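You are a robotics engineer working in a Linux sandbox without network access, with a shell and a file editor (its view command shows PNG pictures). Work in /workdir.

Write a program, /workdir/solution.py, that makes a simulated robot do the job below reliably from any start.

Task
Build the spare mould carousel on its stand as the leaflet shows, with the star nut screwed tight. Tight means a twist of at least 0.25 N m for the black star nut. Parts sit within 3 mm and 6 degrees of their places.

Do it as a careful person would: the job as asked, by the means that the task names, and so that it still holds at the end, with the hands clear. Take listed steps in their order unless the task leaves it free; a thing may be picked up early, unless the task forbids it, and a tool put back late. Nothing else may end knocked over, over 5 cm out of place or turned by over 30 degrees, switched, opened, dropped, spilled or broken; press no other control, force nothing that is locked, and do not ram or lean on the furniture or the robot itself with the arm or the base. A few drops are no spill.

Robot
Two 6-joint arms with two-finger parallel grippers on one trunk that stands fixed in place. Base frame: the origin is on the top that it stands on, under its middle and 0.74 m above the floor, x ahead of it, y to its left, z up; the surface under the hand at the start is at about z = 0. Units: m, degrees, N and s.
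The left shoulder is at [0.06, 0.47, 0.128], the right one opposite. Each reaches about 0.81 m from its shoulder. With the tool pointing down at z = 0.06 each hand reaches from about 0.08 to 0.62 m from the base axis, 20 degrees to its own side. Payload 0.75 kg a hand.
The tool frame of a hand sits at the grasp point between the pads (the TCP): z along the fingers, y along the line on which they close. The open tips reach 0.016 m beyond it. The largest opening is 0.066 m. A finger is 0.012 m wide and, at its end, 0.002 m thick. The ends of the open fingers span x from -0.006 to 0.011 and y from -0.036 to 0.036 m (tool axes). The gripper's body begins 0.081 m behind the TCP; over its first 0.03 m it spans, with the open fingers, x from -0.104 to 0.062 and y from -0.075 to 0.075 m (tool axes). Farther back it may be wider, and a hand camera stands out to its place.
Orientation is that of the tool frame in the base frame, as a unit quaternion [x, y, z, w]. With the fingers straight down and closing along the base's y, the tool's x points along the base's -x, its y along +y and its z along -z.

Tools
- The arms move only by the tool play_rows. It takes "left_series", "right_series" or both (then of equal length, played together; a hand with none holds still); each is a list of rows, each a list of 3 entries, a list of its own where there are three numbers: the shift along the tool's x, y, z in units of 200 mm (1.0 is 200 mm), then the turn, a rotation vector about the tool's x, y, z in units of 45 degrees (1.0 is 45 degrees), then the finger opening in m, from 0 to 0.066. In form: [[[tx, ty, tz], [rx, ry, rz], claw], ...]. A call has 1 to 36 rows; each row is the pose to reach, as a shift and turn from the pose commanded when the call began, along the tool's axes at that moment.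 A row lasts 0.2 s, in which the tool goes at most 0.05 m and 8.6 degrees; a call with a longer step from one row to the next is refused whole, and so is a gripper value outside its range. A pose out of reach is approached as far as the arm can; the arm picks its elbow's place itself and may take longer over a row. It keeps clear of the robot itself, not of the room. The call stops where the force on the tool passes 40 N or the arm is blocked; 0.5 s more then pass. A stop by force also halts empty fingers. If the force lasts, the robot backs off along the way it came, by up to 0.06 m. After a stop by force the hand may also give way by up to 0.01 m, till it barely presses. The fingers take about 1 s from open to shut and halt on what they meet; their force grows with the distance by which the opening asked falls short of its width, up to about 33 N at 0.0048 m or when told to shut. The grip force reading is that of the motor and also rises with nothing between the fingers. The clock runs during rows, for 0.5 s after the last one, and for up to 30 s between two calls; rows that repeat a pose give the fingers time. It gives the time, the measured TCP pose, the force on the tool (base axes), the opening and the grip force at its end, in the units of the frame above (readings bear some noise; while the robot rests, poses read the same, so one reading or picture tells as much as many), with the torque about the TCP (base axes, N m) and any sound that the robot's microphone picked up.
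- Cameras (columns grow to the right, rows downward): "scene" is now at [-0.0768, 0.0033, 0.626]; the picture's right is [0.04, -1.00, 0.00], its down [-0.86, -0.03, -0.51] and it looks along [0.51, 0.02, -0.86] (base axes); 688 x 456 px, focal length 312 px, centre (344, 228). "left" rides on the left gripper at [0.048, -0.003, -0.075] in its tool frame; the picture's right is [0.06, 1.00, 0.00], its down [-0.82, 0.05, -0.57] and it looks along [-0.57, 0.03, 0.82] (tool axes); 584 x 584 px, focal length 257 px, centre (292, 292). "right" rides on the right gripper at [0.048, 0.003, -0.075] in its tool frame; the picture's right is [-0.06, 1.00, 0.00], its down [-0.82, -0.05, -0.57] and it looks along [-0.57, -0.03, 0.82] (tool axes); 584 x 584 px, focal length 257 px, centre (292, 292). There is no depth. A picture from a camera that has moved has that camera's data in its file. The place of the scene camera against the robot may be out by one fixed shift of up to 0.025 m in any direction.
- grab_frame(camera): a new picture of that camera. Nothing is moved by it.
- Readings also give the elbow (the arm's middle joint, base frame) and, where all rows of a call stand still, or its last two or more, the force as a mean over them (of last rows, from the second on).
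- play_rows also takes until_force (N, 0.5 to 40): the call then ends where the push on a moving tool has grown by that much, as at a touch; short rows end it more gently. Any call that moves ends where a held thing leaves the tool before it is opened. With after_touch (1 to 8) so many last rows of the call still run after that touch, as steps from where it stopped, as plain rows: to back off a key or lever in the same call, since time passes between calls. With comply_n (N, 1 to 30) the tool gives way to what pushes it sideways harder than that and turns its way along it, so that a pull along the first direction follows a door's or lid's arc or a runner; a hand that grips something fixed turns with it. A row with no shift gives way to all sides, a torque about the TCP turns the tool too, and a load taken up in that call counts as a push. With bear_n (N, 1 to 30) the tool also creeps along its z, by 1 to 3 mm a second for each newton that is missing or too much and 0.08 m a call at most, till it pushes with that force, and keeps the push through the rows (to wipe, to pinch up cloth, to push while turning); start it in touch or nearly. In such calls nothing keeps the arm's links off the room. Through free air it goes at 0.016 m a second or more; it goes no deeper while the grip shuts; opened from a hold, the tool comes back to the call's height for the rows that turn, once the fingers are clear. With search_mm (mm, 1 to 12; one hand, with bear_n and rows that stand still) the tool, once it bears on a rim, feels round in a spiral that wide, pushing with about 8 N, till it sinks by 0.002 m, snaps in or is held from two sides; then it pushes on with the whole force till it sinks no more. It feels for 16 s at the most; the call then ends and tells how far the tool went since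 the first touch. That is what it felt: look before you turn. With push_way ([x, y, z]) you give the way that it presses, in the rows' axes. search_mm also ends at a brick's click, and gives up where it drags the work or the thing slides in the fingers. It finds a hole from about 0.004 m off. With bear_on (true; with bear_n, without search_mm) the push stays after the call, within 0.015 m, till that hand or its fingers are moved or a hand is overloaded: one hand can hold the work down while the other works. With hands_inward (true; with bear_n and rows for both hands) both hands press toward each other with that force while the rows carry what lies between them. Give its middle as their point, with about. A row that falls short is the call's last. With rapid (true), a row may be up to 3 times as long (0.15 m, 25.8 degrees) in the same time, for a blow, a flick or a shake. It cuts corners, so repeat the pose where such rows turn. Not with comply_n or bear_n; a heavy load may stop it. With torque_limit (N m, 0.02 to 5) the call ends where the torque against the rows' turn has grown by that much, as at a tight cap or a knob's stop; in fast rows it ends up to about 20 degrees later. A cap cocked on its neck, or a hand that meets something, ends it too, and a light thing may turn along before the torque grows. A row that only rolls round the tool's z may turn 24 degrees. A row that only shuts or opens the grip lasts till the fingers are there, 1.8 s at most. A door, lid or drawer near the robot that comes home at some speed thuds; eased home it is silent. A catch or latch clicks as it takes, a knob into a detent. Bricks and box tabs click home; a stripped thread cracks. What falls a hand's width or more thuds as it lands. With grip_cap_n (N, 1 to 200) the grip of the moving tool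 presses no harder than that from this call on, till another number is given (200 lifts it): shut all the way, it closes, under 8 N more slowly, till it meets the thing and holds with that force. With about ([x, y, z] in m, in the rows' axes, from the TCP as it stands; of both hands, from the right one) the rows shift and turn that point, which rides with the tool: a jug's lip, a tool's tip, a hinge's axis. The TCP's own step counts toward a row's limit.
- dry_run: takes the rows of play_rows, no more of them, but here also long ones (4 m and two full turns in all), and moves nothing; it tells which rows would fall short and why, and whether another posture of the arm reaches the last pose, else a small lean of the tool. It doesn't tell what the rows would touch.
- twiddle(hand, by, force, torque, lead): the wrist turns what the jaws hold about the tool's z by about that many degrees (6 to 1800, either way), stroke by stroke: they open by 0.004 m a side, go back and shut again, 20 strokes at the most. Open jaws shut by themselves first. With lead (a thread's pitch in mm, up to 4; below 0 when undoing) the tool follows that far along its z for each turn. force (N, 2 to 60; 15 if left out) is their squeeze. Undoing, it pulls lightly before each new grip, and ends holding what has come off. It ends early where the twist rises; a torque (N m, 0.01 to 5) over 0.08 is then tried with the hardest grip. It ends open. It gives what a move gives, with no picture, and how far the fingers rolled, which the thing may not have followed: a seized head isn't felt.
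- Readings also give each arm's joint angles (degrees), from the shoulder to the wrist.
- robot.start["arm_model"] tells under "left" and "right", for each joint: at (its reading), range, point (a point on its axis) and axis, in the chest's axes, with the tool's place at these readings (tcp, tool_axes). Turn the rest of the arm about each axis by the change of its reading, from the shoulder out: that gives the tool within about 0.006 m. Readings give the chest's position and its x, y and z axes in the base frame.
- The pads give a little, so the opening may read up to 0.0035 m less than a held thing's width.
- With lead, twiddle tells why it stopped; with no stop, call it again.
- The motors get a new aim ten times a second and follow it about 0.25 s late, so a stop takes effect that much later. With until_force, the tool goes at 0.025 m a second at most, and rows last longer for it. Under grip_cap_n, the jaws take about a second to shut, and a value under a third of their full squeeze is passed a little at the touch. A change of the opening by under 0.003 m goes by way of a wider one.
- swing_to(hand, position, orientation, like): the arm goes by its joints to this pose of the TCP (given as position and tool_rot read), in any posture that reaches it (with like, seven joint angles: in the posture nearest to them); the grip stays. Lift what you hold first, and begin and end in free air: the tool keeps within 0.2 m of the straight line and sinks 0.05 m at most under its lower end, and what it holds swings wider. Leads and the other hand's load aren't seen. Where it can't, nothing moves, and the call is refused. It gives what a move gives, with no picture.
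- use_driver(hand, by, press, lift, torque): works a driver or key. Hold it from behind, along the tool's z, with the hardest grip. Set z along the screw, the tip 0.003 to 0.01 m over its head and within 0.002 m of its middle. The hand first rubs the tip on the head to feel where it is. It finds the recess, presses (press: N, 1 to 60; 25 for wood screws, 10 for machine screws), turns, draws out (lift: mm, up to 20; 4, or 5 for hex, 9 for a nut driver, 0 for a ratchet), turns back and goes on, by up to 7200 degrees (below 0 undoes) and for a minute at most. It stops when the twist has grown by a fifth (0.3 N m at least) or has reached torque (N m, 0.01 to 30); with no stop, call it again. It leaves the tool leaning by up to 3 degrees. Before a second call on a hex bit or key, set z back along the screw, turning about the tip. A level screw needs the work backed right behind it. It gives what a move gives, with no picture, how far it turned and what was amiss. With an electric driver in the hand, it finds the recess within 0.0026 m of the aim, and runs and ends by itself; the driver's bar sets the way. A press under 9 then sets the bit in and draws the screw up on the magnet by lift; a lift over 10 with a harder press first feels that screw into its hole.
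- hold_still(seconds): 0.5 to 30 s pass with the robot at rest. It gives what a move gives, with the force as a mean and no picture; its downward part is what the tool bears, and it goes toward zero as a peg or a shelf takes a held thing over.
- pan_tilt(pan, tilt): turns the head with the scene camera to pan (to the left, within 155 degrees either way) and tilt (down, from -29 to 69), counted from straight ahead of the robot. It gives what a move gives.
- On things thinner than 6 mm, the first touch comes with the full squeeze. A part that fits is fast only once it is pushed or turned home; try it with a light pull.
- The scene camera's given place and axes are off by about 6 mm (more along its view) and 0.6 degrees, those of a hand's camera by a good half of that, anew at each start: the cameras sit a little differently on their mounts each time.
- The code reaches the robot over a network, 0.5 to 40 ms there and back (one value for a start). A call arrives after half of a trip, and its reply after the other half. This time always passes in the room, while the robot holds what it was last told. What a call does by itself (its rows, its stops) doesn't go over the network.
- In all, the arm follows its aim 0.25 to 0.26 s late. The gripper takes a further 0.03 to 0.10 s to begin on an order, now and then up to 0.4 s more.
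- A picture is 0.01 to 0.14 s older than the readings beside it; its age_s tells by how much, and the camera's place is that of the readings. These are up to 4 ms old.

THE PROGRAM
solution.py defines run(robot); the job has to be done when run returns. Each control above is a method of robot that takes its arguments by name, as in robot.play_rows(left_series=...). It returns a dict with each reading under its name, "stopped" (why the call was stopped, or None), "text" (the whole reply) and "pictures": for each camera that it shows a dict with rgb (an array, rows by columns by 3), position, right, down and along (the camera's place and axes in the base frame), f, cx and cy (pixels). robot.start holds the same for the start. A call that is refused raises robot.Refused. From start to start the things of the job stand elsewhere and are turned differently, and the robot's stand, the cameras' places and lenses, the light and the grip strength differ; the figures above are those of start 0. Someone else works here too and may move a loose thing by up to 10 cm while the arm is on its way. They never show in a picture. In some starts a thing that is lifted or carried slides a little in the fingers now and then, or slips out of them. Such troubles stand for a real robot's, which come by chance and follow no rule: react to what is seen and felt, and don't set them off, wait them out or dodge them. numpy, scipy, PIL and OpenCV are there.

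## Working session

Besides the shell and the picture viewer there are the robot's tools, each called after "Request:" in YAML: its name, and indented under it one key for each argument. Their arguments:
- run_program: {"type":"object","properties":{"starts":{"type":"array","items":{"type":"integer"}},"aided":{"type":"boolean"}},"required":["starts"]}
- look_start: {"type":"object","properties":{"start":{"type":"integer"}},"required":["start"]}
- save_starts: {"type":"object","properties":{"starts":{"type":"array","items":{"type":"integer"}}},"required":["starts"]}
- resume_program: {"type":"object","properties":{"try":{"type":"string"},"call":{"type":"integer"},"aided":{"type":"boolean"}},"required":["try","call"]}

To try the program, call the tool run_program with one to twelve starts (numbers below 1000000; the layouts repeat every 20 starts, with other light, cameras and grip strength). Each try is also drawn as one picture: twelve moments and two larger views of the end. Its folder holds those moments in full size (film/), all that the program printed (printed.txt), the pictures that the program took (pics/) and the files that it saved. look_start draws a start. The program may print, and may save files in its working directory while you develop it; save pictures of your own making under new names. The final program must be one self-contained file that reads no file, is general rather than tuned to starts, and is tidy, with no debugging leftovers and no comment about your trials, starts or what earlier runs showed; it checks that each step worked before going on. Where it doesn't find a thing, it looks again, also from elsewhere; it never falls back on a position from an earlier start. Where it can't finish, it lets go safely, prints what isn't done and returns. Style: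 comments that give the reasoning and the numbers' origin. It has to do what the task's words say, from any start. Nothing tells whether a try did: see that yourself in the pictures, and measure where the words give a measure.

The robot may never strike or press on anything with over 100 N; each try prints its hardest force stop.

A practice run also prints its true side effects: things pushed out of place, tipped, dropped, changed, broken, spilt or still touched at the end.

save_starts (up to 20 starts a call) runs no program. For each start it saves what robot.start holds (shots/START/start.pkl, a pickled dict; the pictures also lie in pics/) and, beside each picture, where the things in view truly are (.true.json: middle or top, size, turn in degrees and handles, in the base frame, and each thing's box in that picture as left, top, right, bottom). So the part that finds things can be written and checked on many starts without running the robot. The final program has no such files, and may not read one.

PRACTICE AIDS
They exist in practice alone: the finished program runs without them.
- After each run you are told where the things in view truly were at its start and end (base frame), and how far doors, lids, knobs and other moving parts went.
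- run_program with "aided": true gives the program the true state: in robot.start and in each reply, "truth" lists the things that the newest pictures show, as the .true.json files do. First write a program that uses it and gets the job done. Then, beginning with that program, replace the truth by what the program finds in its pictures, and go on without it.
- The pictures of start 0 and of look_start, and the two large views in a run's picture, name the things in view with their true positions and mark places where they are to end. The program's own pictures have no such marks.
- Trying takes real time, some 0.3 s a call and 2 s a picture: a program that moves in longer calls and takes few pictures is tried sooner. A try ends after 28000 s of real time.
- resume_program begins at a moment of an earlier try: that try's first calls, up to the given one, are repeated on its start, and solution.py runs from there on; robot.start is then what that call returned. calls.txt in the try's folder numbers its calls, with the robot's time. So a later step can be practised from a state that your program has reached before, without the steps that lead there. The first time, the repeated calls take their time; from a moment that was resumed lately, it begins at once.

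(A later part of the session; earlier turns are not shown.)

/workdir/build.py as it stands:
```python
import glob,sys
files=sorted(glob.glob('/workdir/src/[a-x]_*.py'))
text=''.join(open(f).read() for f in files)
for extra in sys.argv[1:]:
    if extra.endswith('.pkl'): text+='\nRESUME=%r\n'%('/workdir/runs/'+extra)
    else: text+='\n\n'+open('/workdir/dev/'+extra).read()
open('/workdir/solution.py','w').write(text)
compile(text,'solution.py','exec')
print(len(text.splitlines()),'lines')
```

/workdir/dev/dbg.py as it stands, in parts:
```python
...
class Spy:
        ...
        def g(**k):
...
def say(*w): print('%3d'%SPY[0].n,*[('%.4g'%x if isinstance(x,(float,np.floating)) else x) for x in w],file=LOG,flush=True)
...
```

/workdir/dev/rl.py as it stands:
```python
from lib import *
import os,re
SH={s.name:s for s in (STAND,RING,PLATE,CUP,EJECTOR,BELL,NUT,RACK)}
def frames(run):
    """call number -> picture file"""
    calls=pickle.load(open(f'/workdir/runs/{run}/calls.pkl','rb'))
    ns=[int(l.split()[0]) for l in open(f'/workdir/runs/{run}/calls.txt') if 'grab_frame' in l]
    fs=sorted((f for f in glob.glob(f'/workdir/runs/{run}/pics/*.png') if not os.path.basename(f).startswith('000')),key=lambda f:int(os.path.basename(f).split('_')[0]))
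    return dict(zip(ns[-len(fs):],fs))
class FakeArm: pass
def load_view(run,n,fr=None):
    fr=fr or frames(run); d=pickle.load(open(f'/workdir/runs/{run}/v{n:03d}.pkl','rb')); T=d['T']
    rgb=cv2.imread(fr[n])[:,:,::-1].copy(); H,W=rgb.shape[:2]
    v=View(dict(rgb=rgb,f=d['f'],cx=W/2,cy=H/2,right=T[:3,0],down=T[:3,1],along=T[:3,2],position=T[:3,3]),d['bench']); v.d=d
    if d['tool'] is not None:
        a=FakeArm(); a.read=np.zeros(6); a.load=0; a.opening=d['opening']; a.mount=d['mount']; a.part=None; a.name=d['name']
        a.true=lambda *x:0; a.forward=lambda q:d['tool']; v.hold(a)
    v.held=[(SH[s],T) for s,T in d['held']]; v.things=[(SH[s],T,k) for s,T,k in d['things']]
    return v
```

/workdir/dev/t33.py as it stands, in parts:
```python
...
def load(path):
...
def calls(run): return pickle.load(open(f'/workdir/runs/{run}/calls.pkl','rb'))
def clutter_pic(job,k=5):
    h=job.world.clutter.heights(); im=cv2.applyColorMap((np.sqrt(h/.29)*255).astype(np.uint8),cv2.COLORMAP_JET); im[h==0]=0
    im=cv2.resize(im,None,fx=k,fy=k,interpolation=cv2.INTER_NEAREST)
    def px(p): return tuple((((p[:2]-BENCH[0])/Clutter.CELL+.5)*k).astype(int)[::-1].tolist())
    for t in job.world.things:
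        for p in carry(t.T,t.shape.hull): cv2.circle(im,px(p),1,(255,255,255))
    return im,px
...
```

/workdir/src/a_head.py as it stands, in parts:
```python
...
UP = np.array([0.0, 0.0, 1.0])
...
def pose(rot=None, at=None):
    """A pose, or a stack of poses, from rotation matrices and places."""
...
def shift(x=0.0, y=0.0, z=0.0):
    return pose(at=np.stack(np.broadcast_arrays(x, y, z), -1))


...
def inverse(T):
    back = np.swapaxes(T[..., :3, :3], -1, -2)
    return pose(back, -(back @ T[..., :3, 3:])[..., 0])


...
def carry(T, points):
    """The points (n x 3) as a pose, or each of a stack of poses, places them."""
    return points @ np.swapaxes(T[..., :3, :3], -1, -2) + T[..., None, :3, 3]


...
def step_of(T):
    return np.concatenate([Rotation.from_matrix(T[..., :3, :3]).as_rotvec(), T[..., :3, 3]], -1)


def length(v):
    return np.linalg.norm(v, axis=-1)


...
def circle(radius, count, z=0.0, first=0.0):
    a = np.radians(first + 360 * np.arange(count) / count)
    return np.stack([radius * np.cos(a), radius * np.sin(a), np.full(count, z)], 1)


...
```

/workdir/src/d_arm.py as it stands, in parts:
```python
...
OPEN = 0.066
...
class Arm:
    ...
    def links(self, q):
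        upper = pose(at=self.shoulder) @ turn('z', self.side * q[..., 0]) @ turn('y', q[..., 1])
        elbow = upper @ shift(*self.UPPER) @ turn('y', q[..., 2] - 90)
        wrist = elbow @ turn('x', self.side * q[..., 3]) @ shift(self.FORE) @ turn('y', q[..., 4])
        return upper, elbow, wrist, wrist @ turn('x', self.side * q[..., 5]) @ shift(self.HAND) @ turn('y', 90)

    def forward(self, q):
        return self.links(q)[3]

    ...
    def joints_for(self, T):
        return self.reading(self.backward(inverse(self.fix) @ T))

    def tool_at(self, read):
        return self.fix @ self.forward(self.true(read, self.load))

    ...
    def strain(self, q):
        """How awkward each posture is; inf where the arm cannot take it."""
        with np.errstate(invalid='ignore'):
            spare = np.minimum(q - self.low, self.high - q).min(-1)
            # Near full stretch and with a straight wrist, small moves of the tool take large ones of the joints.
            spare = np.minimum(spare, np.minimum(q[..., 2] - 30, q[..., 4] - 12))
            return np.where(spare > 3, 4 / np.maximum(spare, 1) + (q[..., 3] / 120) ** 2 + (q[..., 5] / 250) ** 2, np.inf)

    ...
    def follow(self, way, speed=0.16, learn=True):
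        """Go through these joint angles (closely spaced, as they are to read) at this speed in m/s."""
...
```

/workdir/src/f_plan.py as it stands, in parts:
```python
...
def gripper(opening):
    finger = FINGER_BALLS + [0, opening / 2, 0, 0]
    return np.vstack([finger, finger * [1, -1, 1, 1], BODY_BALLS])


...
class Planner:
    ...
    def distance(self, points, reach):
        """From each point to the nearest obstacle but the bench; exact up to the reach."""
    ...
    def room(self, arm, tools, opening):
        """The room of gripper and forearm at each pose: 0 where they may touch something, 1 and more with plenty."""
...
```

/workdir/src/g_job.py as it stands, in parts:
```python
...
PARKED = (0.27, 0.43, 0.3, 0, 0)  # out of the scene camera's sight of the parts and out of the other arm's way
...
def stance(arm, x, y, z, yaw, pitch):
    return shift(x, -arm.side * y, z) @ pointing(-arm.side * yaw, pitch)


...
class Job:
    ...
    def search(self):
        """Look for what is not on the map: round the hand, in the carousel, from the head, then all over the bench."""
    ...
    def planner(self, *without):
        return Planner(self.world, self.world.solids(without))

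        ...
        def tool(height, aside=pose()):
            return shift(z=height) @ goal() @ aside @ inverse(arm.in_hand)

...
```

```bash
cd /workdir/dev && cat > t46.py <<'E'
from t33 import *
np.set_printoptions(precision=3,suppress=True)
j=load('019_start97/s084.pkl'); A={a.name:a for a in j.arms}
rows=[]
for run in sorted(glob.glob('/workdir/runs/01[0-9]_*')):
    run=run.split('/')[-1]
    try: c=calls(run)
    except Exception: continue
    last=None
    for i,(n,k,r) in enumerate(c,1):
        if 'left_joint angles' not in r: continue
        for h in('left','right'):
            if h+'_series' not in k: continue
            q=np.delete(r[h+'_joint angles'],2)
            if q[2]>143.5:
                bad="robot's body" in r['text']
                if last is not None and abs(q-last[0]).max()<1 and bad==last[1]: continue
                last=(q,bad); a=A[h]; u,e,w,t=a.links(q); rad=lambda p:(np.hypot(*(p-a.shoulder)[:2]),p[2])
                print(run[-7:],i,h[0],'BAD' if bad else '   ',q,'pitch %.0f'%(q[1]+q[2]+q[4]-180),'wrist',np.array(rad(w[:3,3])),'tcp',np.array(rad(t[:3,3])),'d %.3f'%length(w[:3,3]-a.shoulder))
E
python3 t46.py
```

```text
start22 227 l     [ 31.6 -29.1 151.2 -41.3  46.3  78.2] pitch -12 wrist [0.161 0.26 ] tcp [0.24  0.095] d 0.208
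start43 59 l     [ 69.3 -22.2 144.   -0.8  42.2  -8.4] pitch -16 wrist [0.197 0.27 ] tcp [0.252 0.078] d 0.243
start43 61 l     [ 69.4 -19.5 144.2  -0.9  40.2  -7.7] pitch -15 wrist [0.203 0.26 ] tcp [0.255 0.067] d 0.242
start43 62 l     [ 69.3 -11.5 145.8   0.1  30.4  -9. ] pitch -15 wrist [0.214 0.225] tcp [0.266 0.032] d 0.234
start47 123 r     [ 88.2 -27.9 146.2   7.6  46.5 -11. ] pitch -15 wrist [0.177 0.279] tcp [0.231 0.087] d 0.232
start47 125 r     [ 88.8 -25.5 146.9   7.2  44.6 -10.6] pitch -14 wrist [0.181 0.268] tcp [0.231 0.076] d 0.229
start47 127 r     [ 88.8 -18.2 149.    8.3  34.7 -11.3] pitch -14 wrist [0.19  0.236] tcp [0.242 0.043] d 0.219
start47 129 r     [ 89.1 -24.6 144.6   6.8  45.2  -9.7] pitch -15 wrist [0.189 0.276] tcp [0.242 0.084] d 0.240
start51 228 r     [ 35.5 -27.8 145.6   4.8  31.1 -30.2] pitch -31 wrist [0.179 0.282] tcp [0.282 0.111] d 0.235
start51 289 r     [ 61.7 -19.6 145.8  17.8  47.  -42.5] pitch -7 wrist [0.198 0.254] tcp [0.23  0.061] d 0.234
start51 291 r     [ 62.1 -18.3 145.7  17.3  47.2 -40.9] pitch -5 wrist [0.201 0.25 ] tcp [0.228 0.056] d 0.235
start51 292 r     [ 61.8 -13.  148.5  20.9  39.6 -46.1] pitch -5 wrist [0.201 0.22 ] tcp [0.229 0.027] d 0.221
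start51 326 r     [ 67.5 -17.6 143.7 -51.7  48.2  87.4] pitch -6 wrist [0.209 0.255] tcp [0.287 0.102] d 0.245
start51 387 r     [ 46.9  -9.7 144.1 -31.3  64.4 140.3] pitch 19 wrist [0.223 0.224] tcp [0.2   0.054] d 0.243
start54 172 r     [  8.5 -37.6 152.3   6.6  52.1 -24.9] pitch -13 wrist [0.137 0.277] tcp [0.184 0.084] d 0.202
start54 174 r     [  9.3 -35.9 152.7   6.1  49.6 -23.3] pitch -14 wrist [0.14  0.271] tcp [0.189 0.078] d 0.200
start54 176 r     [ 11.7 -27.9 155.7   7.1  38.1 -23.2] pitch -14 wrist [0.15  0.237] tcp [0.2   0.044] d 0.185
start54 179 r     [ 11.7 -34.9 150.4   4.9  50.5 -20.5] pitch -14 wrist [0.148 0.279] tcp [0.197 0.086] d 0.212
start66 90 l     [ 69.1 -10.6 143.7  -0.9  46.7  21.2] pitch -0 wrist [0.223 0.229] tcp [0.224 0.029] d 0.245
start81 294 r     [  37.   -18.5  143.6  -26.7   50.7 -137.1] pitch -4 wrist [0.207 0.259] tcp [0.241 0.073] d 0.245
start81 295 r     [  33.8  -11.6  146.2  -30.1   41.5 -135.3] pitch -4 wrist [0.212 0.223] tcp [0.247 0.037] d 0.232
start86 79 l     [  71.1  -10.6  148.1   16.4   63.2 -150.1] pitch 21 wrist [0.206 0.213] tcp [0.15  0.031] d 0.223
start86 81 l     [  71.3  -17.6  144.8   14.9   73.3 -148.5] pitch 20 wrist [0.205 0.251] tcp [0.148 0.069] d 0.239
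start87 135 r     [ 30.7 -12.4 144.3   5.5  63.5  -1.1] pitch 15 wrist [0.217 0.234] tcp [0.166 0.042] d 0.242
start95 208 r     [ 13.8 -25.8 144.3  -9.7  72.1 138. ] pitch 11 wrist [0.187 0.281] tcp [0.155 0.087] d 0.242
start95 210 r     [ 12.9 -25.4 146.1 -10.   69.5 137.8] pitch 10 wrist [0.183 0.272] tcp [0.153 0.078] d 0.233
start95 212 r BAD [ 12.6 -25.2 147.2 -10.3  68.  137.9] pitch 10 wrist [0.181 0.266] tcp [0.152 0.072] d 0.228
start95 216 r     [ 18.8 -28.2 146.2 -11.3  70.2 -50.8] pitch 8 wrist [0.176 0.28 ] tcp [0.154 0.086] d 0.232
start95 218 r BAD [ 18.3 -27.8 147.3 -11.4  68.6 -50.8] pitch 8 wrist [0.174 0.274] tcp [0.152 0.079] d 0.227
start95 230 r     [  1.2 -15.6 147.8  -2.5  61.9 -12.1] pitch 14 wrist [0.199 0.232] tcp [0.151 0.038] d 0.225
start95 233 r     [  1.2 -22.8 143.6  -2.1  72.4 -13.3] pitch 13 wrist [0.197 0.274] tcp [0.151 0.08 ] d 0.245
start97 176 r BAD [  10.7  -19.   147.2   10.3   62.7 -137.7] pitch 11 wrist [0.195 0.246] tcp [0.162 0.052] d 0.228
start97 183 r     [  10.7  -18.9  147.3   10.5   62.6 -137.9] pitch 11 wrist [0.195 0.245] tcp [0.162 0.051] d 0.227
start98 159 r     [ -10.2  -25.7  144.6    9.7   72.1 -147.9] pitch 11 wrist [0.187 0.279] tcp [0.153 0.086] d 0.240
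start98 161 r     [ -10.1  -24.6  145.7    9.7   69.7 -148.2] pitch 11 wrist [0.187 0.271] tcp [0.154 0.077] d 0.235
start98 162 r BAD [  -9.6  -23.8  146.9    9.8   67.7 -148.1] pitch 11 wrist [0.185 0.263] tcp [0.152 0.069] d 0.229
start98 169 r     [ 15.7 -22.9 144.5  -6.8  70.3 154.8] pitch 12 wrist [0.194 0.271] tcp [0.155 0.076] d 0.241
start98 170 r BAD [ 15.1 -21.4 147.3  -7.   66.  154.7] pitch 12 wrist [0.189 0.253] tcp [0.151 0.059] d 0.227
start98 177 r     [ 14.8 -21.3 147.5  -7.   65.9 154.4] pitch 12 wrist [0.189 0.252] tcp [0.15  0.058] d 0.226
start98 179 r     [ 15.  -17.9 145.1  -7.3  65.9 155.1] pitch 13 wrist [0.204 0.251] tcp [0.161 0.057] d 0.238
```

```bash
cd /workdir/dev && cat > t47.py <<'E'
from t33 import *
np.set_printoptions(precision=2,suppress=True)
print(sorted(os.listdir('/workdir/runs/019_start98'))[-30:])
job=load('019_start98/s178.pkl'); arm=job.out; im,px=clutter_pic(job); cv2.circle(im,px(arm.tool[:3,3]),5,(255,0,255),2); cv2.circle(im,px(arm.shoulder),5,(255,0,255),2)
cv2.imwrite('/workdir/view/a.png',im[::-1,::-1])
P=job.planner(); print(arm.read,arm.tool[:3,3],P.room(arm,arm.tool[None],arm.opening))
goal=stance(arm,*PARKED); end=arm.joints_for(goal)
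q=np.linspace(arm.read,end,25); tools=arm.tool_at(q); print(P.room(arm,tools,arm.opening))
balls=gripper(arm.opening); c=carry(tools,balls[:,:3]); g=P.distance(c,.06)-balls[:,3]; print(g.min(1)*1e3); print(balls[g.argmin(1)][::4]*1e3)
for h in np.arange(0,.2,.02):
    T=shift(z=h)@arm.tool; print(h,P.room(arm,T[None],arm.opening),arm.joints_for(T),arm.strain(arm.joints_for(T)))
E
python3 t47.py
```

```text
['v015.pkl', 'v018.pkl', 'v020.pkl', 'v022.pkl', 'v025.pkl', 'v028.pkl', 'v031.pkl', 'v038.pkl', 'v043.pkl', 'v046.pkl', 'v055.pkl', 'v067.pkl', 'v069.pkl', 'v077.pkl', 'v086.pkl', 'v093.pkl', 'v095.pkl', 'v101.pkl', 'v107.pkl', 'v109.pkl', 'v115.pkl', 'v124.pkl', 'v127.pkl', 'v137.pkl', 'v142.pkl', 'v144.pkl', 'v150.pkl', 'v158.pkl', 'v160.pkl', 'v168.pkl']
[ 14.8  -24.78 139.59  -6.88  78.28 153.41] [ 0.21 -0.46  0.11] [0.09]
[ 0.09  0.05 -0.12 -0.09  0.11  0.39  0.68  0.56  0.13 -0.2  -0.31 -0.14  0.16  0.49  0.83  1.16  1.5   1.81  1.71  1.58  1.59  1.73  2.    2.28  2.67]
[ 4.98  4.21  0.35  1.1   5.53 11.58 15.75 15.37  5.87 -1.41 -3.8  -0.1   6.56 13.68 21.27 28.51 36.04 33.42 29.39 27.31 27.38 27.24 28.6  30.21 32.73]
[[   9.     62.    -95.     15.  ]
 [  -9.     62.    -95.     15.  ]
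 [ -80.      9.   -118.     19.  ]
 [ -80.      9.   -118.     19.  ]
 [-102.      9.   -118.     19.  ]
 [ -16.67  -43.63  -46.     11.33]
 [  -6.13  -35.67  -10.      5.87]]
0.0 [0.09] [ 14.8  -24.78 139.59  -6.88  78.28 153.41] 0.5651415572709164
0.02 [0.09] [ 14.8  -26.59 136.77  -6.8   82.87 152.81] 0.5570992392787204
0.04 [0.09] [ 14.8  -27.99 133.75  -6.77  87.26 152.24] 0.5498105678234888
0.06 [0.09] [ 14.8  -29.03 130.54  -6.78  91.48 151.7 ] 0.5430843672816301
0.08 [0.09] [ 14.8  -29.74 127.15  -6.83  95.55 151.17] 0.53677276447689
0.1 [0.14] [ 14.8  -30.14 123.58  -6.91  99.48 150.65] 0.5307570207278144
0.12 [0.64] [ 14.8  -30.25 119.84  -7.03 103.31 150.13] 0.5403504094301448
0.14 [1.38] [ 14.8  -30.11 115.91  -7.18 107.05 149.61] 0.572783696239669
0.16 [1.82] [ 14.8  -29.71 111.81  -7.38 110.73 149.07] 0.6212401411202239
0.18 [2.47] [ 14.8  -29.08 107.5   -7.61 114.37 148.5 ] 0.7007167349749374
```

View /workdir/view/a.png

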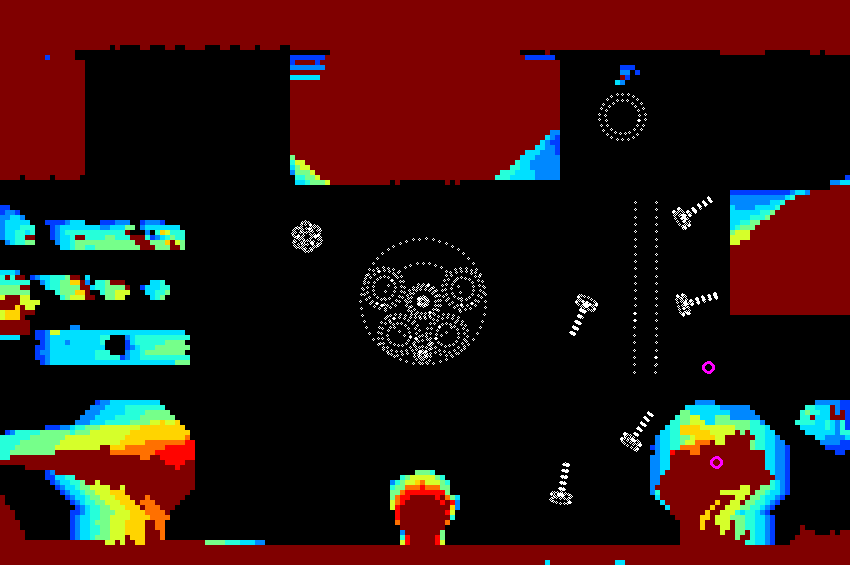

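View /workdir/runs/019_start98/film/11_420s.png

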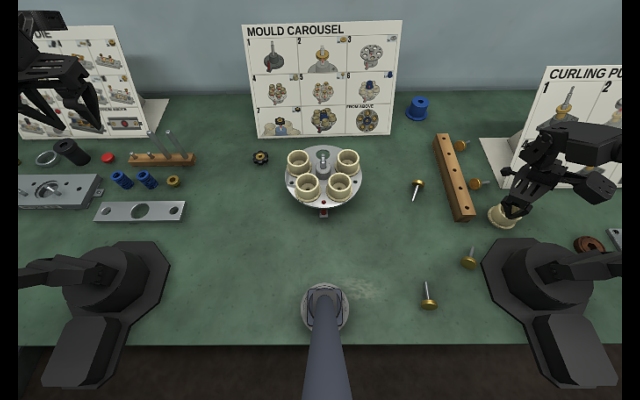

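```bash
cd /workdir/dev && cat > x4.py <<'E'
def EXPERIMENT(job):
    rng=np.random.default_rng(0); out=[]
    for arm in job.arms: arm.follow(np.linspace(arm.read, arm.joints_for(stance(arm, *PARKED)), 30)[1:])
    for n in range(260):
        arm=job.arms[n%4>0]
        q=np.array([rng.uniform(-25,100),rng.uniform(-45,5),0,rng.uniform(-45,45),rng.uniform(30,105),rng.uniform(-150,150)])
        Q=np.tile(q,(36,1)); Q[:,2]=np.r_[105,np.linspace(125,168,35)]
        st=step_of(inverse(arm.forward(arm.command))@arm.forward(Q))
        rows=[[(s[3:]/.2).tolist(),(np.degrees(s[:3])/45).tolist(),OPEN] for s in st]
        try: r=job.robot._r.dry_run(**{arm.name+'_series':rows})['text']
        except job.robot.Refused as e: r='REFUSED '+str(e)
        out.append((arm.name,Q,r))
        if n<6: say(q,r)
    pickle.dump(out,open('dry.pkl','wb'))
E
cd /workdir && python3 build.py dbg.py x4.py
```

```text
2111 lines
```

Request:
run_program:
  starts: [98]
  aided: true

```text
start 98: the program ran to its end; ended at 13 s after 264 calls; force stops 0; side effects: none; picture: runs/020_start98/film.png
truly, at the start (base frame, m): brass thrust ring middle [0.457, 0.323, 0.005], turned -101.0 degrees; index plate middle [0.244, 0.158, 0.019], turned 26.0 degrees; nylon cup mould middle [0.245, -0.175, 0.024], turned -90.0 degrees; brass ejector middle [0.298, -0.251, 0.011], turned 73.0 degrees; nylon cup mould middle [0.134, -0.092, 0.024], turned 115.0 degrees; brass ejector middle [0.032, -0.226, 0.011], turned -102.0 degrees; nylon cup mould middle [0.208, -0.458, 0.024], turned 92.0 degrees; brass ejector middle [0.324, -0.438, 0.011], turned -159.0 degrees; nylon cup mould middle [0.344, -0.146, 0.024], turned 50.0 degrees; brass ejector middle [0.118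, -0.347, 0.011], turned -127.0 degrees; nylon cup mould middle [0.438, 0.012, 0.024], turned -168.0 degrees; brass ejector middle [0.469, -0.432, 0.011], turned -146.0 degrees; blue clamp bell middle [0.617, -0.316, 0.025], turned 137.0 degrees; black star nut middle [0.422, 0.186, 0.01], turned -174.0 degrees; guide pillar middle [0.42, 0.455, 0.066], turned -90.0 degrees; guide pillar middle [0.42, 0.405, 0.066], turned -90.0 degrees
truly, at the end (base frame, m): brass thrust ring middle [0.457, 0.323, 0.005], turned -101.0 degrees; index plate middle [0.244, 0.158, 0.019], turned 26.0 degrees; nylon cup mould middle [0.245, -0.175, 0.024], turned -90.0 degrees; brass ejector middle [0.298, -0.251, 0.011], turned 73.0 degrees; nylon cup mould middle [0.134, -0.092, 0.024], turned 115.0 degrees; brass ejector middle [0.032, -0.226, 0.011], turned -102.0 degrees; nylon cup mould middle [0.208, -0.458, 0.024], turned 92.0 degrees; brass ejector middle [0.324, -0.438, 0.011], turned -159.0 degrees; nylon cup mould middle [0.344, -0.146, 0.024], turned 50.0 degrees; brass ejector middle [0.118, -0.347, 0.011], turned -127.0 degrees; nylon cup mould middle [0.438, 0.012, 0.024], turned -168.0 degrees; brass ejector middle [0.469, -0.432, 0.011], turned -146.0 degrees; blue clamp bell middle [0.617, -0.316, 0.025], turned 137.0 degrees; black star nut middle [0.422, 0.186, 0.01], turned -174.0 degrees; guide pillar middle [0.42, 0.455, 0.066], turned -90.0 degrees; guide pillar middle [0.42, 0.405, 0.066], turned -90.0 degrees
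```

```bash
cd /workdir/runs/020_start98 && cut -c1-700 log.txt | head -30; python3 - <<'E'
import pickle,collections,re
d=pickle.load(open('dry.pkl','rb'))
print(collections.Counter(re.sub(r'[-\d.]+','#',r)[:140] for _,_,r in d).most_common(12))
E
```

```text
  4 [ 54.62 -31.51   0.   -41.31  31.24  93.98] left hand would fall short: row 34, 35, 36 (row 34: the arm would meet the robot's body; short by 0.011 m and 1.0 degrees; no clear posture reaches the last pose from here; it does with the tool turned by [-2.0, 30.0, -3.0] degrees about the base axes)
  4 [ 89.09 -14.67   0.    20.65  70.77 130.52] right hand would fall short: row 24, 25, 26, 27, 28, 29, 30, 31, 32, 33, 34, 35, 36 (row 24: the arm would meet the robot's body; short by 0.012 m and 2.0 degrees; no clear posture reaches the last pose from here)
  4 [ 76.98 -44.86   0.    32.17  32.52  68.9 ] right hand would fall short: row 34, 35, 36 (row 34: the arm would meet the robot's body; short by 0.008 m and 1.0 degrees; no clear posture reaches the last pose from here; it does with the tool turned by [-28.0, 6.0, 9.0] degrees about the base axes)
  4 [ -3.04  -1.84   0.     3.73  52.48 -23.19] right hand would fall short: row 23, 24, 25, 26, 27, 28, 29, 30, 31, 32, 33, 34, 35, 36 (row 23: the arm would meet the robot's body; short by 0.012 m and 1.0 degrees; no clear posture reaches the last pose from here)
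  4 [-21.46 -38.79   0.    15.36  78.54  34.62] left hand would fall short: row 21, 22, 23, 24, 25, 26, 27, 28, 29, 30, 31, 32, 33, 34, 35, 36 (row 21: the arm would meet the robot's body; short by 0.004 m and 1.0 degrees; no clear posture reaches the last pose from here)
  4 [22.96  4.86  0.   43.28 81.42 45.14] right hand would fall short: row 21, 22, 23, 24, 25, 26, 27, 28, 29, 30, 31, 32, 33, 34, 35, 36 (row 21: the arm would meet the robot's body; short by 0.008 m and 1.0 degrees; no clear posture reaches the last pose from here)
  4 [0. 0. 0. 0. 0. 0. 0. 0. 0. 0. 0. 0.] [ 0.07  0.03 -0.2   0.    0.18  0.05] [0.12 0.54 0.46 0.1  0.18 0.07]
  4 [0. 0. 0. 0. 0. 0. 0. 0. 0. 0. 0. 0.] [-0.15 -0.18  0.03  0.   -0.11 -0.21] [0.11 0.52 0.43 0.1  0.14 0.06]
  4 cpu 1.817 time 6.2
[("right hand would fall short: row #, #, #, #, #, #, #, #, #, #, # (row #: the arm would meet the robot's body; short by # m and # degrees; no", 16), ("right hand would fall short: row #, #, #, #, #, #, #, #, #, #, #, # (row #: the arm would meet the robot's body; short by # m and # degrees;", 16), ("right hand would fall short: row #, #, #, #, #, #, #, #, #, #, #, #, #, #, #, # (row #: the arm would meet the robot's body; short by # m an", 14), ("right hand would fall short: row #, #, #, #, #, #, #, #, #, #, #, #, # (row #: the arm would meet the robot's body; short by # m and # degre", 13), ("right hand would fall short: row #, #, #, #, #, #, #, #, #, #, #, #, #, # (row #: the arm would meet the robot's body; short by # m and # de", 13), ("right hand would fall short: row #, #, #, #, #, #, #, #, #, #, #, #, #, #, # (row #: the arm would meet the robot's body; short by # m and #", 13), ("right hand would fall short: row #, #, #, #, #, #, #, # (row #: the arm would meet the robot's body; short by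 # m and # degrees; no clear po", 12), ("right hand would fall short: row #, #, #, #, #, #, #, #, # (row #: the arm would meet the robot's body; short by # m and # degrees; no clear", 11), ('right hand would fall short: row #, #, #, #, #, #, #, #, #, #, #, #, #, #, #, #, #, #, #, #, #, #, #, #, #, #, #, #, #, #, #, #, #, #, #, # ', 11), ("right hand would fall short: row #, #, #, #, #, #, # (row #: the arm would meet the robot's body; short by # m and # degrees; no clear postu", 10), ("right hand would fall short: row #, #, #, #, #, #, #, #, #, # (row #: the arm would meet the robot's body; short by # m and # degrees; no cl", 10), ("left hand would fall short: row #, #, #, #, #, #, #, # (row #: the arm would meet the robot's body; short by # m and # degrees; no clear pos", 8)]
```

```bash
cd /workdir/dev && cat > t48.py <<'E'
from t33 import *
from scipy.optimize import least_squares
np.set_printoptions(precision=3,suppress=True)
j=load('019_start97/s084.pkl'); A={a.name:a for a in j.arms}
D=[]
for h,Q,r in pickle.load(open('/workdir/runs/020_start98/dry.pkl','rb')):
    m=re.search(r'row (\d+): (.*?); short by ([\d.]+) m',r)
    if not m or "body" not in m[2] or int(m[1])<4: continue
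    k=int(m[1])-1; q=Q[k].copy(); q[2]-=float(m[3])/.0072; D.append((h,q))
print(len(D))
q=np.array([d[1] for d in D]); a=A['right']
q2=q.copy()
L=[A[h].links(x) for h,x in D]
# hand points in upper-arm frame and base
for i in np.argsort(q[:,4])[::6]:
    u,e,w,t=L[i]; sh=A[D[i][0]].shoulder
    wp,tp=w[:3,3]-sh,t[:3,3]-sh; d=tp-wp; s=np.clip(-wp@d/(d@d),0,1)
    print(q[i].round(),'seg dist %.3f at %.2f'%(length(wp+s*d),s),'tcp z %.3f'%t[2,3],'wrist %.3f'%length(wp))
E
python3 t48.py
```

```text
239
[  0.   2. 155. -36.  30. -53.] seg dist 0.189 at 0.14 tcp z -0.039 wrist 0.191
[ 52. -44. 164.  20.  31.  77.] seg dist 0.139 at 0.22 tcp z 0.067 wrist 0.146
[ 81. -30. 159. -21.  34. -70.] seg dist 0.159 at 0.25 tcp z 0.044 wrist 0.167
[ 74. -16. 156. -33.  36. -53.] seg dist 0.177 at 0.24 tcp z 0.015 wrist 0.184
[ 42. -11. 153.  23.  38.  37.] seg dist 0.189 at 0.30 tcp z 0.005 wrist 0.198
[ -9.  -2. 150.  28.  40. 110.] seg dist 0.206 at 0.30 tcp z -0.012 wrist 0.215
[-20. -35. 161.  40.  42. 106.] seg dist 0.149 at 0.26 tcp z 0.062 wrist 0.158
[ 27.   4. 148.  -8.  44.  85.] seg dist 0.208 at 0.44 tcp z -0.034 wrist 0.226
[ 72. -44. 160.   6.  44.  80.] seg dist 0.143 at 0.42 tcp z 0.070 wrist 0.166
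[ 85.  -6. 152.   5.  47.  17.] seg dist 0.178 at 0.49 tcp z -0.012 wrist 0.203
[ 19. -44. 167.  39.  48. -69.] seg dist 0.113 at 0.29 tcp z 0.052 wrist 0.127
[ 72.  -4. 148.  -9.  52. -67.] seg dist 0.190 at 0.58 tcp z -0.003 wrist 0.222
[ -9. -32. 158.  33.  54.  -5.] seg dist 0.150 at 0.44 tcp z 0.060 wrist 0.174
[ 14.  -9. 153.  36.  56. -78.] seg dist 0.175 at 0.46 tcp z 0.022 wrist 0.198
[ 16. -36. 156.  16.  57. -51.] seg dist 0.140 at 0.58 tcp z 0.060 wrist 0.181
[ 23. -40. 155.   4.  58.  32.] seg dist 0.144 at 0.63 tcp z 0.073 wrist 0.191
[ 80. -44. 158.  20.  60.  -0.] seg dist 0.130 at 0.57 tcp z 0.074 wrist 0.173
[ 24. -41. 153.  -2.  62. -23.] seg dist 0.140 at 0.69 tcp z 0.082 wrist 0.197
[ 10. -10. 146.   4.  63.  47.] seg dist 0.174 at 0.77 tcp z 0.028 wrist 0.232
[ 38.  -7. 150.  37.  66. 109.] seg dist 0.177 at 0.59 tcp z 0.041 wrist 0.212
[ 40. -14. 154.  34.  68. -36.] seg dist 0.154 at 0.61 tcp z 0.049 wrist 0.196
[ 82. -22. 155.  30.  69. 137.] seg dist 0.139 at 0.64 tcp z 0.057 wrist 0.189
[ -0.   1. 147. -27.  72.  29.] seg dist 0.165 at 0.78 tcp z 0.030 wrist 0.227
[-16. -26. 150. -16.  73.  46.] seg dist 0.136 at 0.83 tcp z 0.071 wrist 0.214
[ 27. -14. 143.  17.  74.  70.] seg dist 0.169 at 0.92 tcp z 0.069 wrist 0.249
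[ 59. -17. 145. -10.  77.  28.] seg dist 0.142 at 0.96 tcp z 0.070 wrist 0.239
[-21. -39. 148.  15.  79.  35.] seg dist 0.127 at 0.91 tcp z 0.107 wrist 0.221
[ 59. -24. 155. -33.  80.  75.] seg dist 0.125 at 0.70 tcp z 0.080 wrist 0.187
[ 55. -36. 154.  29.  81. 132.] seg dist 0.122 at 0.76 tcp z 0.100 wrist 0.195
[ 82. -14. 150. -28.  82.  78.] seg dist 0.135 at 0.84 tcp z 0.076 wrist 0.216
[ 70. -14. 140. -16.  84.  -5.] seg dist 0.149 at 1.00 tcp z 0.091 wrist 0.262
[ 32. -25. 148. -24.  86.  43.] seg dist 0.124 at 0.93 tcp z 0.102 wrist 0.223
[ 23. -29. 158.  44.  89.  -4.] seg dist 0.125 at 0.59 tcp z 0.116 wrist 0.171
[ 47. -24. 145. -22.  92.  43.] seg dist 0.120 at 1.00 tcp z 0.118 wrist 0.241
[   6.   -6.  148.   23.   93. -109.] seg dist 0.106 at 0.99 tcp z 0.093 wrist 0.225
[-23. -15. 152. -36.  95. 138.] seg dist 0.125 at 0.81 tcp z 0.119 wrist 0.205
[ 32.  -6. 154.  38.  98.  91.] seg dist 0.119 at 0.76 tcp z 0.118 wrist 0.193
[ 35. -33. 153.  27.  99. -70.] seg dist 0.092 at 0.88 tcp z 0.127 wrist 0.199
[ 27.  -4. 135.  11. 102. -39.] seg dist 0.115 at 1.00 tcp z 0.117 wrist 0.285
[ 23. -24. 143.  -1. 103.  83.] seg dist 0.063 at 1.00 tcp z 0.133 wrist 0.249
```

```bash
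cd /workdir/dev && cat >> t48.py <<'E'
print('-----')
tools=np.array([pose(at=-A[h].shoulder*[1,1,0])@A[h].forward(x) for h,x in D]); ups=np.array([pose(at=-A[h].shoulder*[1,1,0])@A[h].links(x)[0] for h,x in D])
obs=[([12.6,-25.2,147.2,-10.3,68,137.9],1),([18.3,-27.8,147.3,-11.4,68.6,-50.8],1),([10.7,-19,147.2,10.3,62.7,-137.7],1),([-9.6,-23.8,146.9,9.8,67.7,-148.1],1),([15.1,-21.4,147.3,-7,66,154.7],1),
([1.2,-15.6,147.8,-2.5,61.9,-12.1],0),([71.1,-10.6,148.1,16.4,63.2,-150.1],0),([11.7,-27.9,155.7,7.1,38.1,-23.2],0),([8.5,-37.6,152.3,6.6,52.1,-24.9],0),([18.8,-28.2,146.2,-11.3,70.2,-50.8],0)]
oq=np.array([o[0] for o in obs]); ot=pose(at=-a.shoulder*[1,1,0])@a.forward(oq); ou=pose(at=-a.shoulder*[1,1,0])@a.links(oq)[0]
B=gripper(OPEN)
def cyl(p,R,H): 
    r=np.hypot(p[...,0],p[...,1])-R; z=p[...,2]-H; return np.hypot(np.maximum(r,0),np.maximum(z,0))+np.minimum(np.maximum(r,z),0)
def m1(x,T,U): return (cyl(carry(T,B[:,:3]),x[0],x[1])-B[:,3]).min(-1)-x[2]
def m2(x,T,U): p=carry(T,B[:,:3]); return (length(p-[0,0,x[0]])-B[:,3]).min(-1)-x[1]
def m3(x,T,U): p=carry(T,np.linspace(x[2],x[3],20)[:,None]*UP); return length(p-[0,0,x[0]]).min(-1)-x[1]
def m4(x,T,U): p=carry(inverse(U)@T,B[:,:3]); s=np.clip(p[...,2],x[0],.3); return (length(p-s[...,None]*UP-[x[2],0,0])-B[:,3]).min(-1)-x[1]
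def m5(x,T,U): return np.minimum(m1([x[0],x[1],0],T,U),m1([x[2],x[3],0],T,U))
for m,x0 in((m1,[.05,.15,0.01]),(m2,[.12,.06]),(m3,[.1,.13,-.15,0]),(m4,[0,.05,0]),(m5,[.05,.16,.1,.03])):
    r=least_squares(m,x0,args=(tools,ups),loss='soft_l1',f_scale=.003); e=m(r.x,tools,ups)
    print(m.__name__,r.x,np.percentile(e*1e3,[1,10,50,90,99]),m(r.x,ot,ou)*1e3)
E
python3 t48.py | sed -n '/-----/,$p'
```

```text
-----
m1 [0.096 0.076 0.018] [-10.768  -5.98   -0.149   7.623  27.095] [ -2.955  -3.532   0.456   1.803   4.102  13.467 -11.213  18.908  39.574  -0.111]
m2 [0.009 0.128] [-19.453 -12.056   0.114   8.306  15.447] [  0.193   0.131   3.394   3.488   3.753   5.114 -13.786  24.009  43.681   4.19 ]
m3 [ 0.018  0.187 -0.079 -0.063] [-28.81  -19.824   0.188  12.813  29.343] [ 9.513 12.577  8.555  9.461  4.448 -2.627 -7.835 15.96  23.671 17.607]
m4 [-0.071 -0.001  0.118] [-17.985 -10.475   0.118  13.649  27.208] [-0.774 -5.613 -5.175  1.458 10.337  1.256 -6.125 -3.141 -2.646 -5.687]
m5 [0.057 0.14  0.113 0.086] [-13.976  -5.629   0.039   4.687  10.515] [ -3.431  -4.081  -0.848  -0.122   2.942  12.608 -10.862  18.985  37.581  -0.678]
```

```bash
cd /workdir/dev && cat >> t48.py <<'E'
print('=====')
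def box(p,c,h): o=abs(p-c)-h; return length(np.maximum(o,0))+np.minimum(o.max(-1),0)
ot[6]=pose(at=-A['left'].shoulder*[1,1,0])@A['left'].forward(oq[6])
def sl(x,T,U):
    p=carry(T,B[:,:3]); return (np.minimum(cyl(p,x[0],x[1]),box(p,np.array([x[5],0,0]),np.array([x[2],x[3],x[4]])))-B[:,3]).min(-1)-x[6]
def c2(x,T,U):
    p=carry(T,B[:,:3]); return (np.minimum(cyl(p,x[0],x[1]),cyl(p,x[2],x[3]))-B[:,3]).min(-1)-x[4]
def c3(x,T,U):
    p=carry(T,B[:,:3]); return (np.minimum(np.minimum(cyl(p,x[0],x[1]),cyl(p,x[2],x[3])),cyl(p,x[5],x[6]))-B[:,3]).min(-1)-x[4]
for m,x0 in((sl,[.05,.14,.09,.09,.05,0,.01]),(sl,[.07,.09,.1,.1,.02,0,.03]),(c2,[.07,.09,.1,.02,.03]),(c2,[.04,.14,.09,.06,.02]),(c3,[.04,.14,.07,.08,.02,.1,.02])):
    r=least_squares(m,x0,args=(tools,ups),loss='soft_l1',f_scale=.003); e=m(r.x,tools,ups)
    print(m.__name__,r.x,np.percentile(e*1e3,[1,10,50,90,99]),m(r.x,ot,ou)*1e3)
    if m is sl: 
        o=np.argsort(e); print(np.c_[q,e*1e3,tools[:,2,3]*1e3][np.r_[o[:5],o[-5:]]].round())
E
python3 t48.py | sed -n '/=====/,$p'
```

```text
=====
sl [ 0.088  0.169  0.121  0.125  0.12   0.014 -0.032] [-18.113 -13.086   0.347   7.698  15.866] [ 0.493  1.055  2.691  4.145  0.53  15.915  6.252 13.906 21.062  3.754]
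[[ 26.  -0. 149.  32.  70. -37. -19.  31.]
 [ 48. -24. 151.  14.  70. -25. -19.  58.]
 [ 55.  -3. 143. -19.  69. 122. -18.  33.]
 [ 50.   3. 149. -38.  67.  73. -18.  24.]
 [ 60.  -7. 155. -38.  38. 107. -17.  -6.]
 [ 80.  -7. 140.  17.  98.  97.  15. 111.]
 [ 85.  -6. 152.   5.  47.  17.  15. -12.]
 [ 86. -34. 159.  11.  36. 100.  16.  48.]
 [ 15. -37. 159.  44.  99. -63.  17. 141.]
 [ 35. -36. 154.  42.  97. 138.  25. 147.]]
sl [ 0.099  0.079  0.498  0.078  0.037 -0.418  0.014] [-11.012  -5.66   -0.275   7.587  27.502] [ -2.834  -3.47    0.469   1.626   4.674  13.695 -10.757  18.434  39.204   0.107]
[[ 79.  -7. 159. -23.  32.  47. -14. -27.]
 [ 80. -44. 158.  20.  60.  -0. -11.  74.]
 [ 15.   1. 153. -31.  50.  44. -11. -15.]
 [ 71. -39. 157.  16.  60.  -2. -11.  65.]
 [ 46. -29. 157.   8.  55. -33. -10.  38.]
 [-22. -33. 158.  33.  56. 130.  24.  65.]
 [ 59. -10. 147. -26.  99. -52.  24. 118.]
 [  2. -38. 152. -34.  98. -29.  29. 143.]
 [ 95. -38. 157.  43.  97.  97.  30. 140.]
 [ 46. -45. 146.  25. 103.  27.  46. 160.]]
c2 [0.096 0.076 0.072 0.031 0.018] [-10.768  -5.98   -0.15    7.623  27.096] [ -2.956  -3.532   0.456   1.802   4.101  13.466 -11.213  18.908  39.573  -0.112]
c2 [0.047 0.135 0.104 0.079 0.009] [-14.323  -6.213   0.173   5.073  11.931] [ -3.395  -3.97    0.018   1.529   4.007  13.068 -11.522  19.963  39.26   -0.533]
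c3 [0.054 0.127 0.109 0.084 0.004 0.101 0.045] [-11.583  -4.911   0.098   5.69   12.384] [ -3.489  -4.139  -0.523   0.545   3.626  12.863 -10.92   19.002  38.265  -0.371]
```

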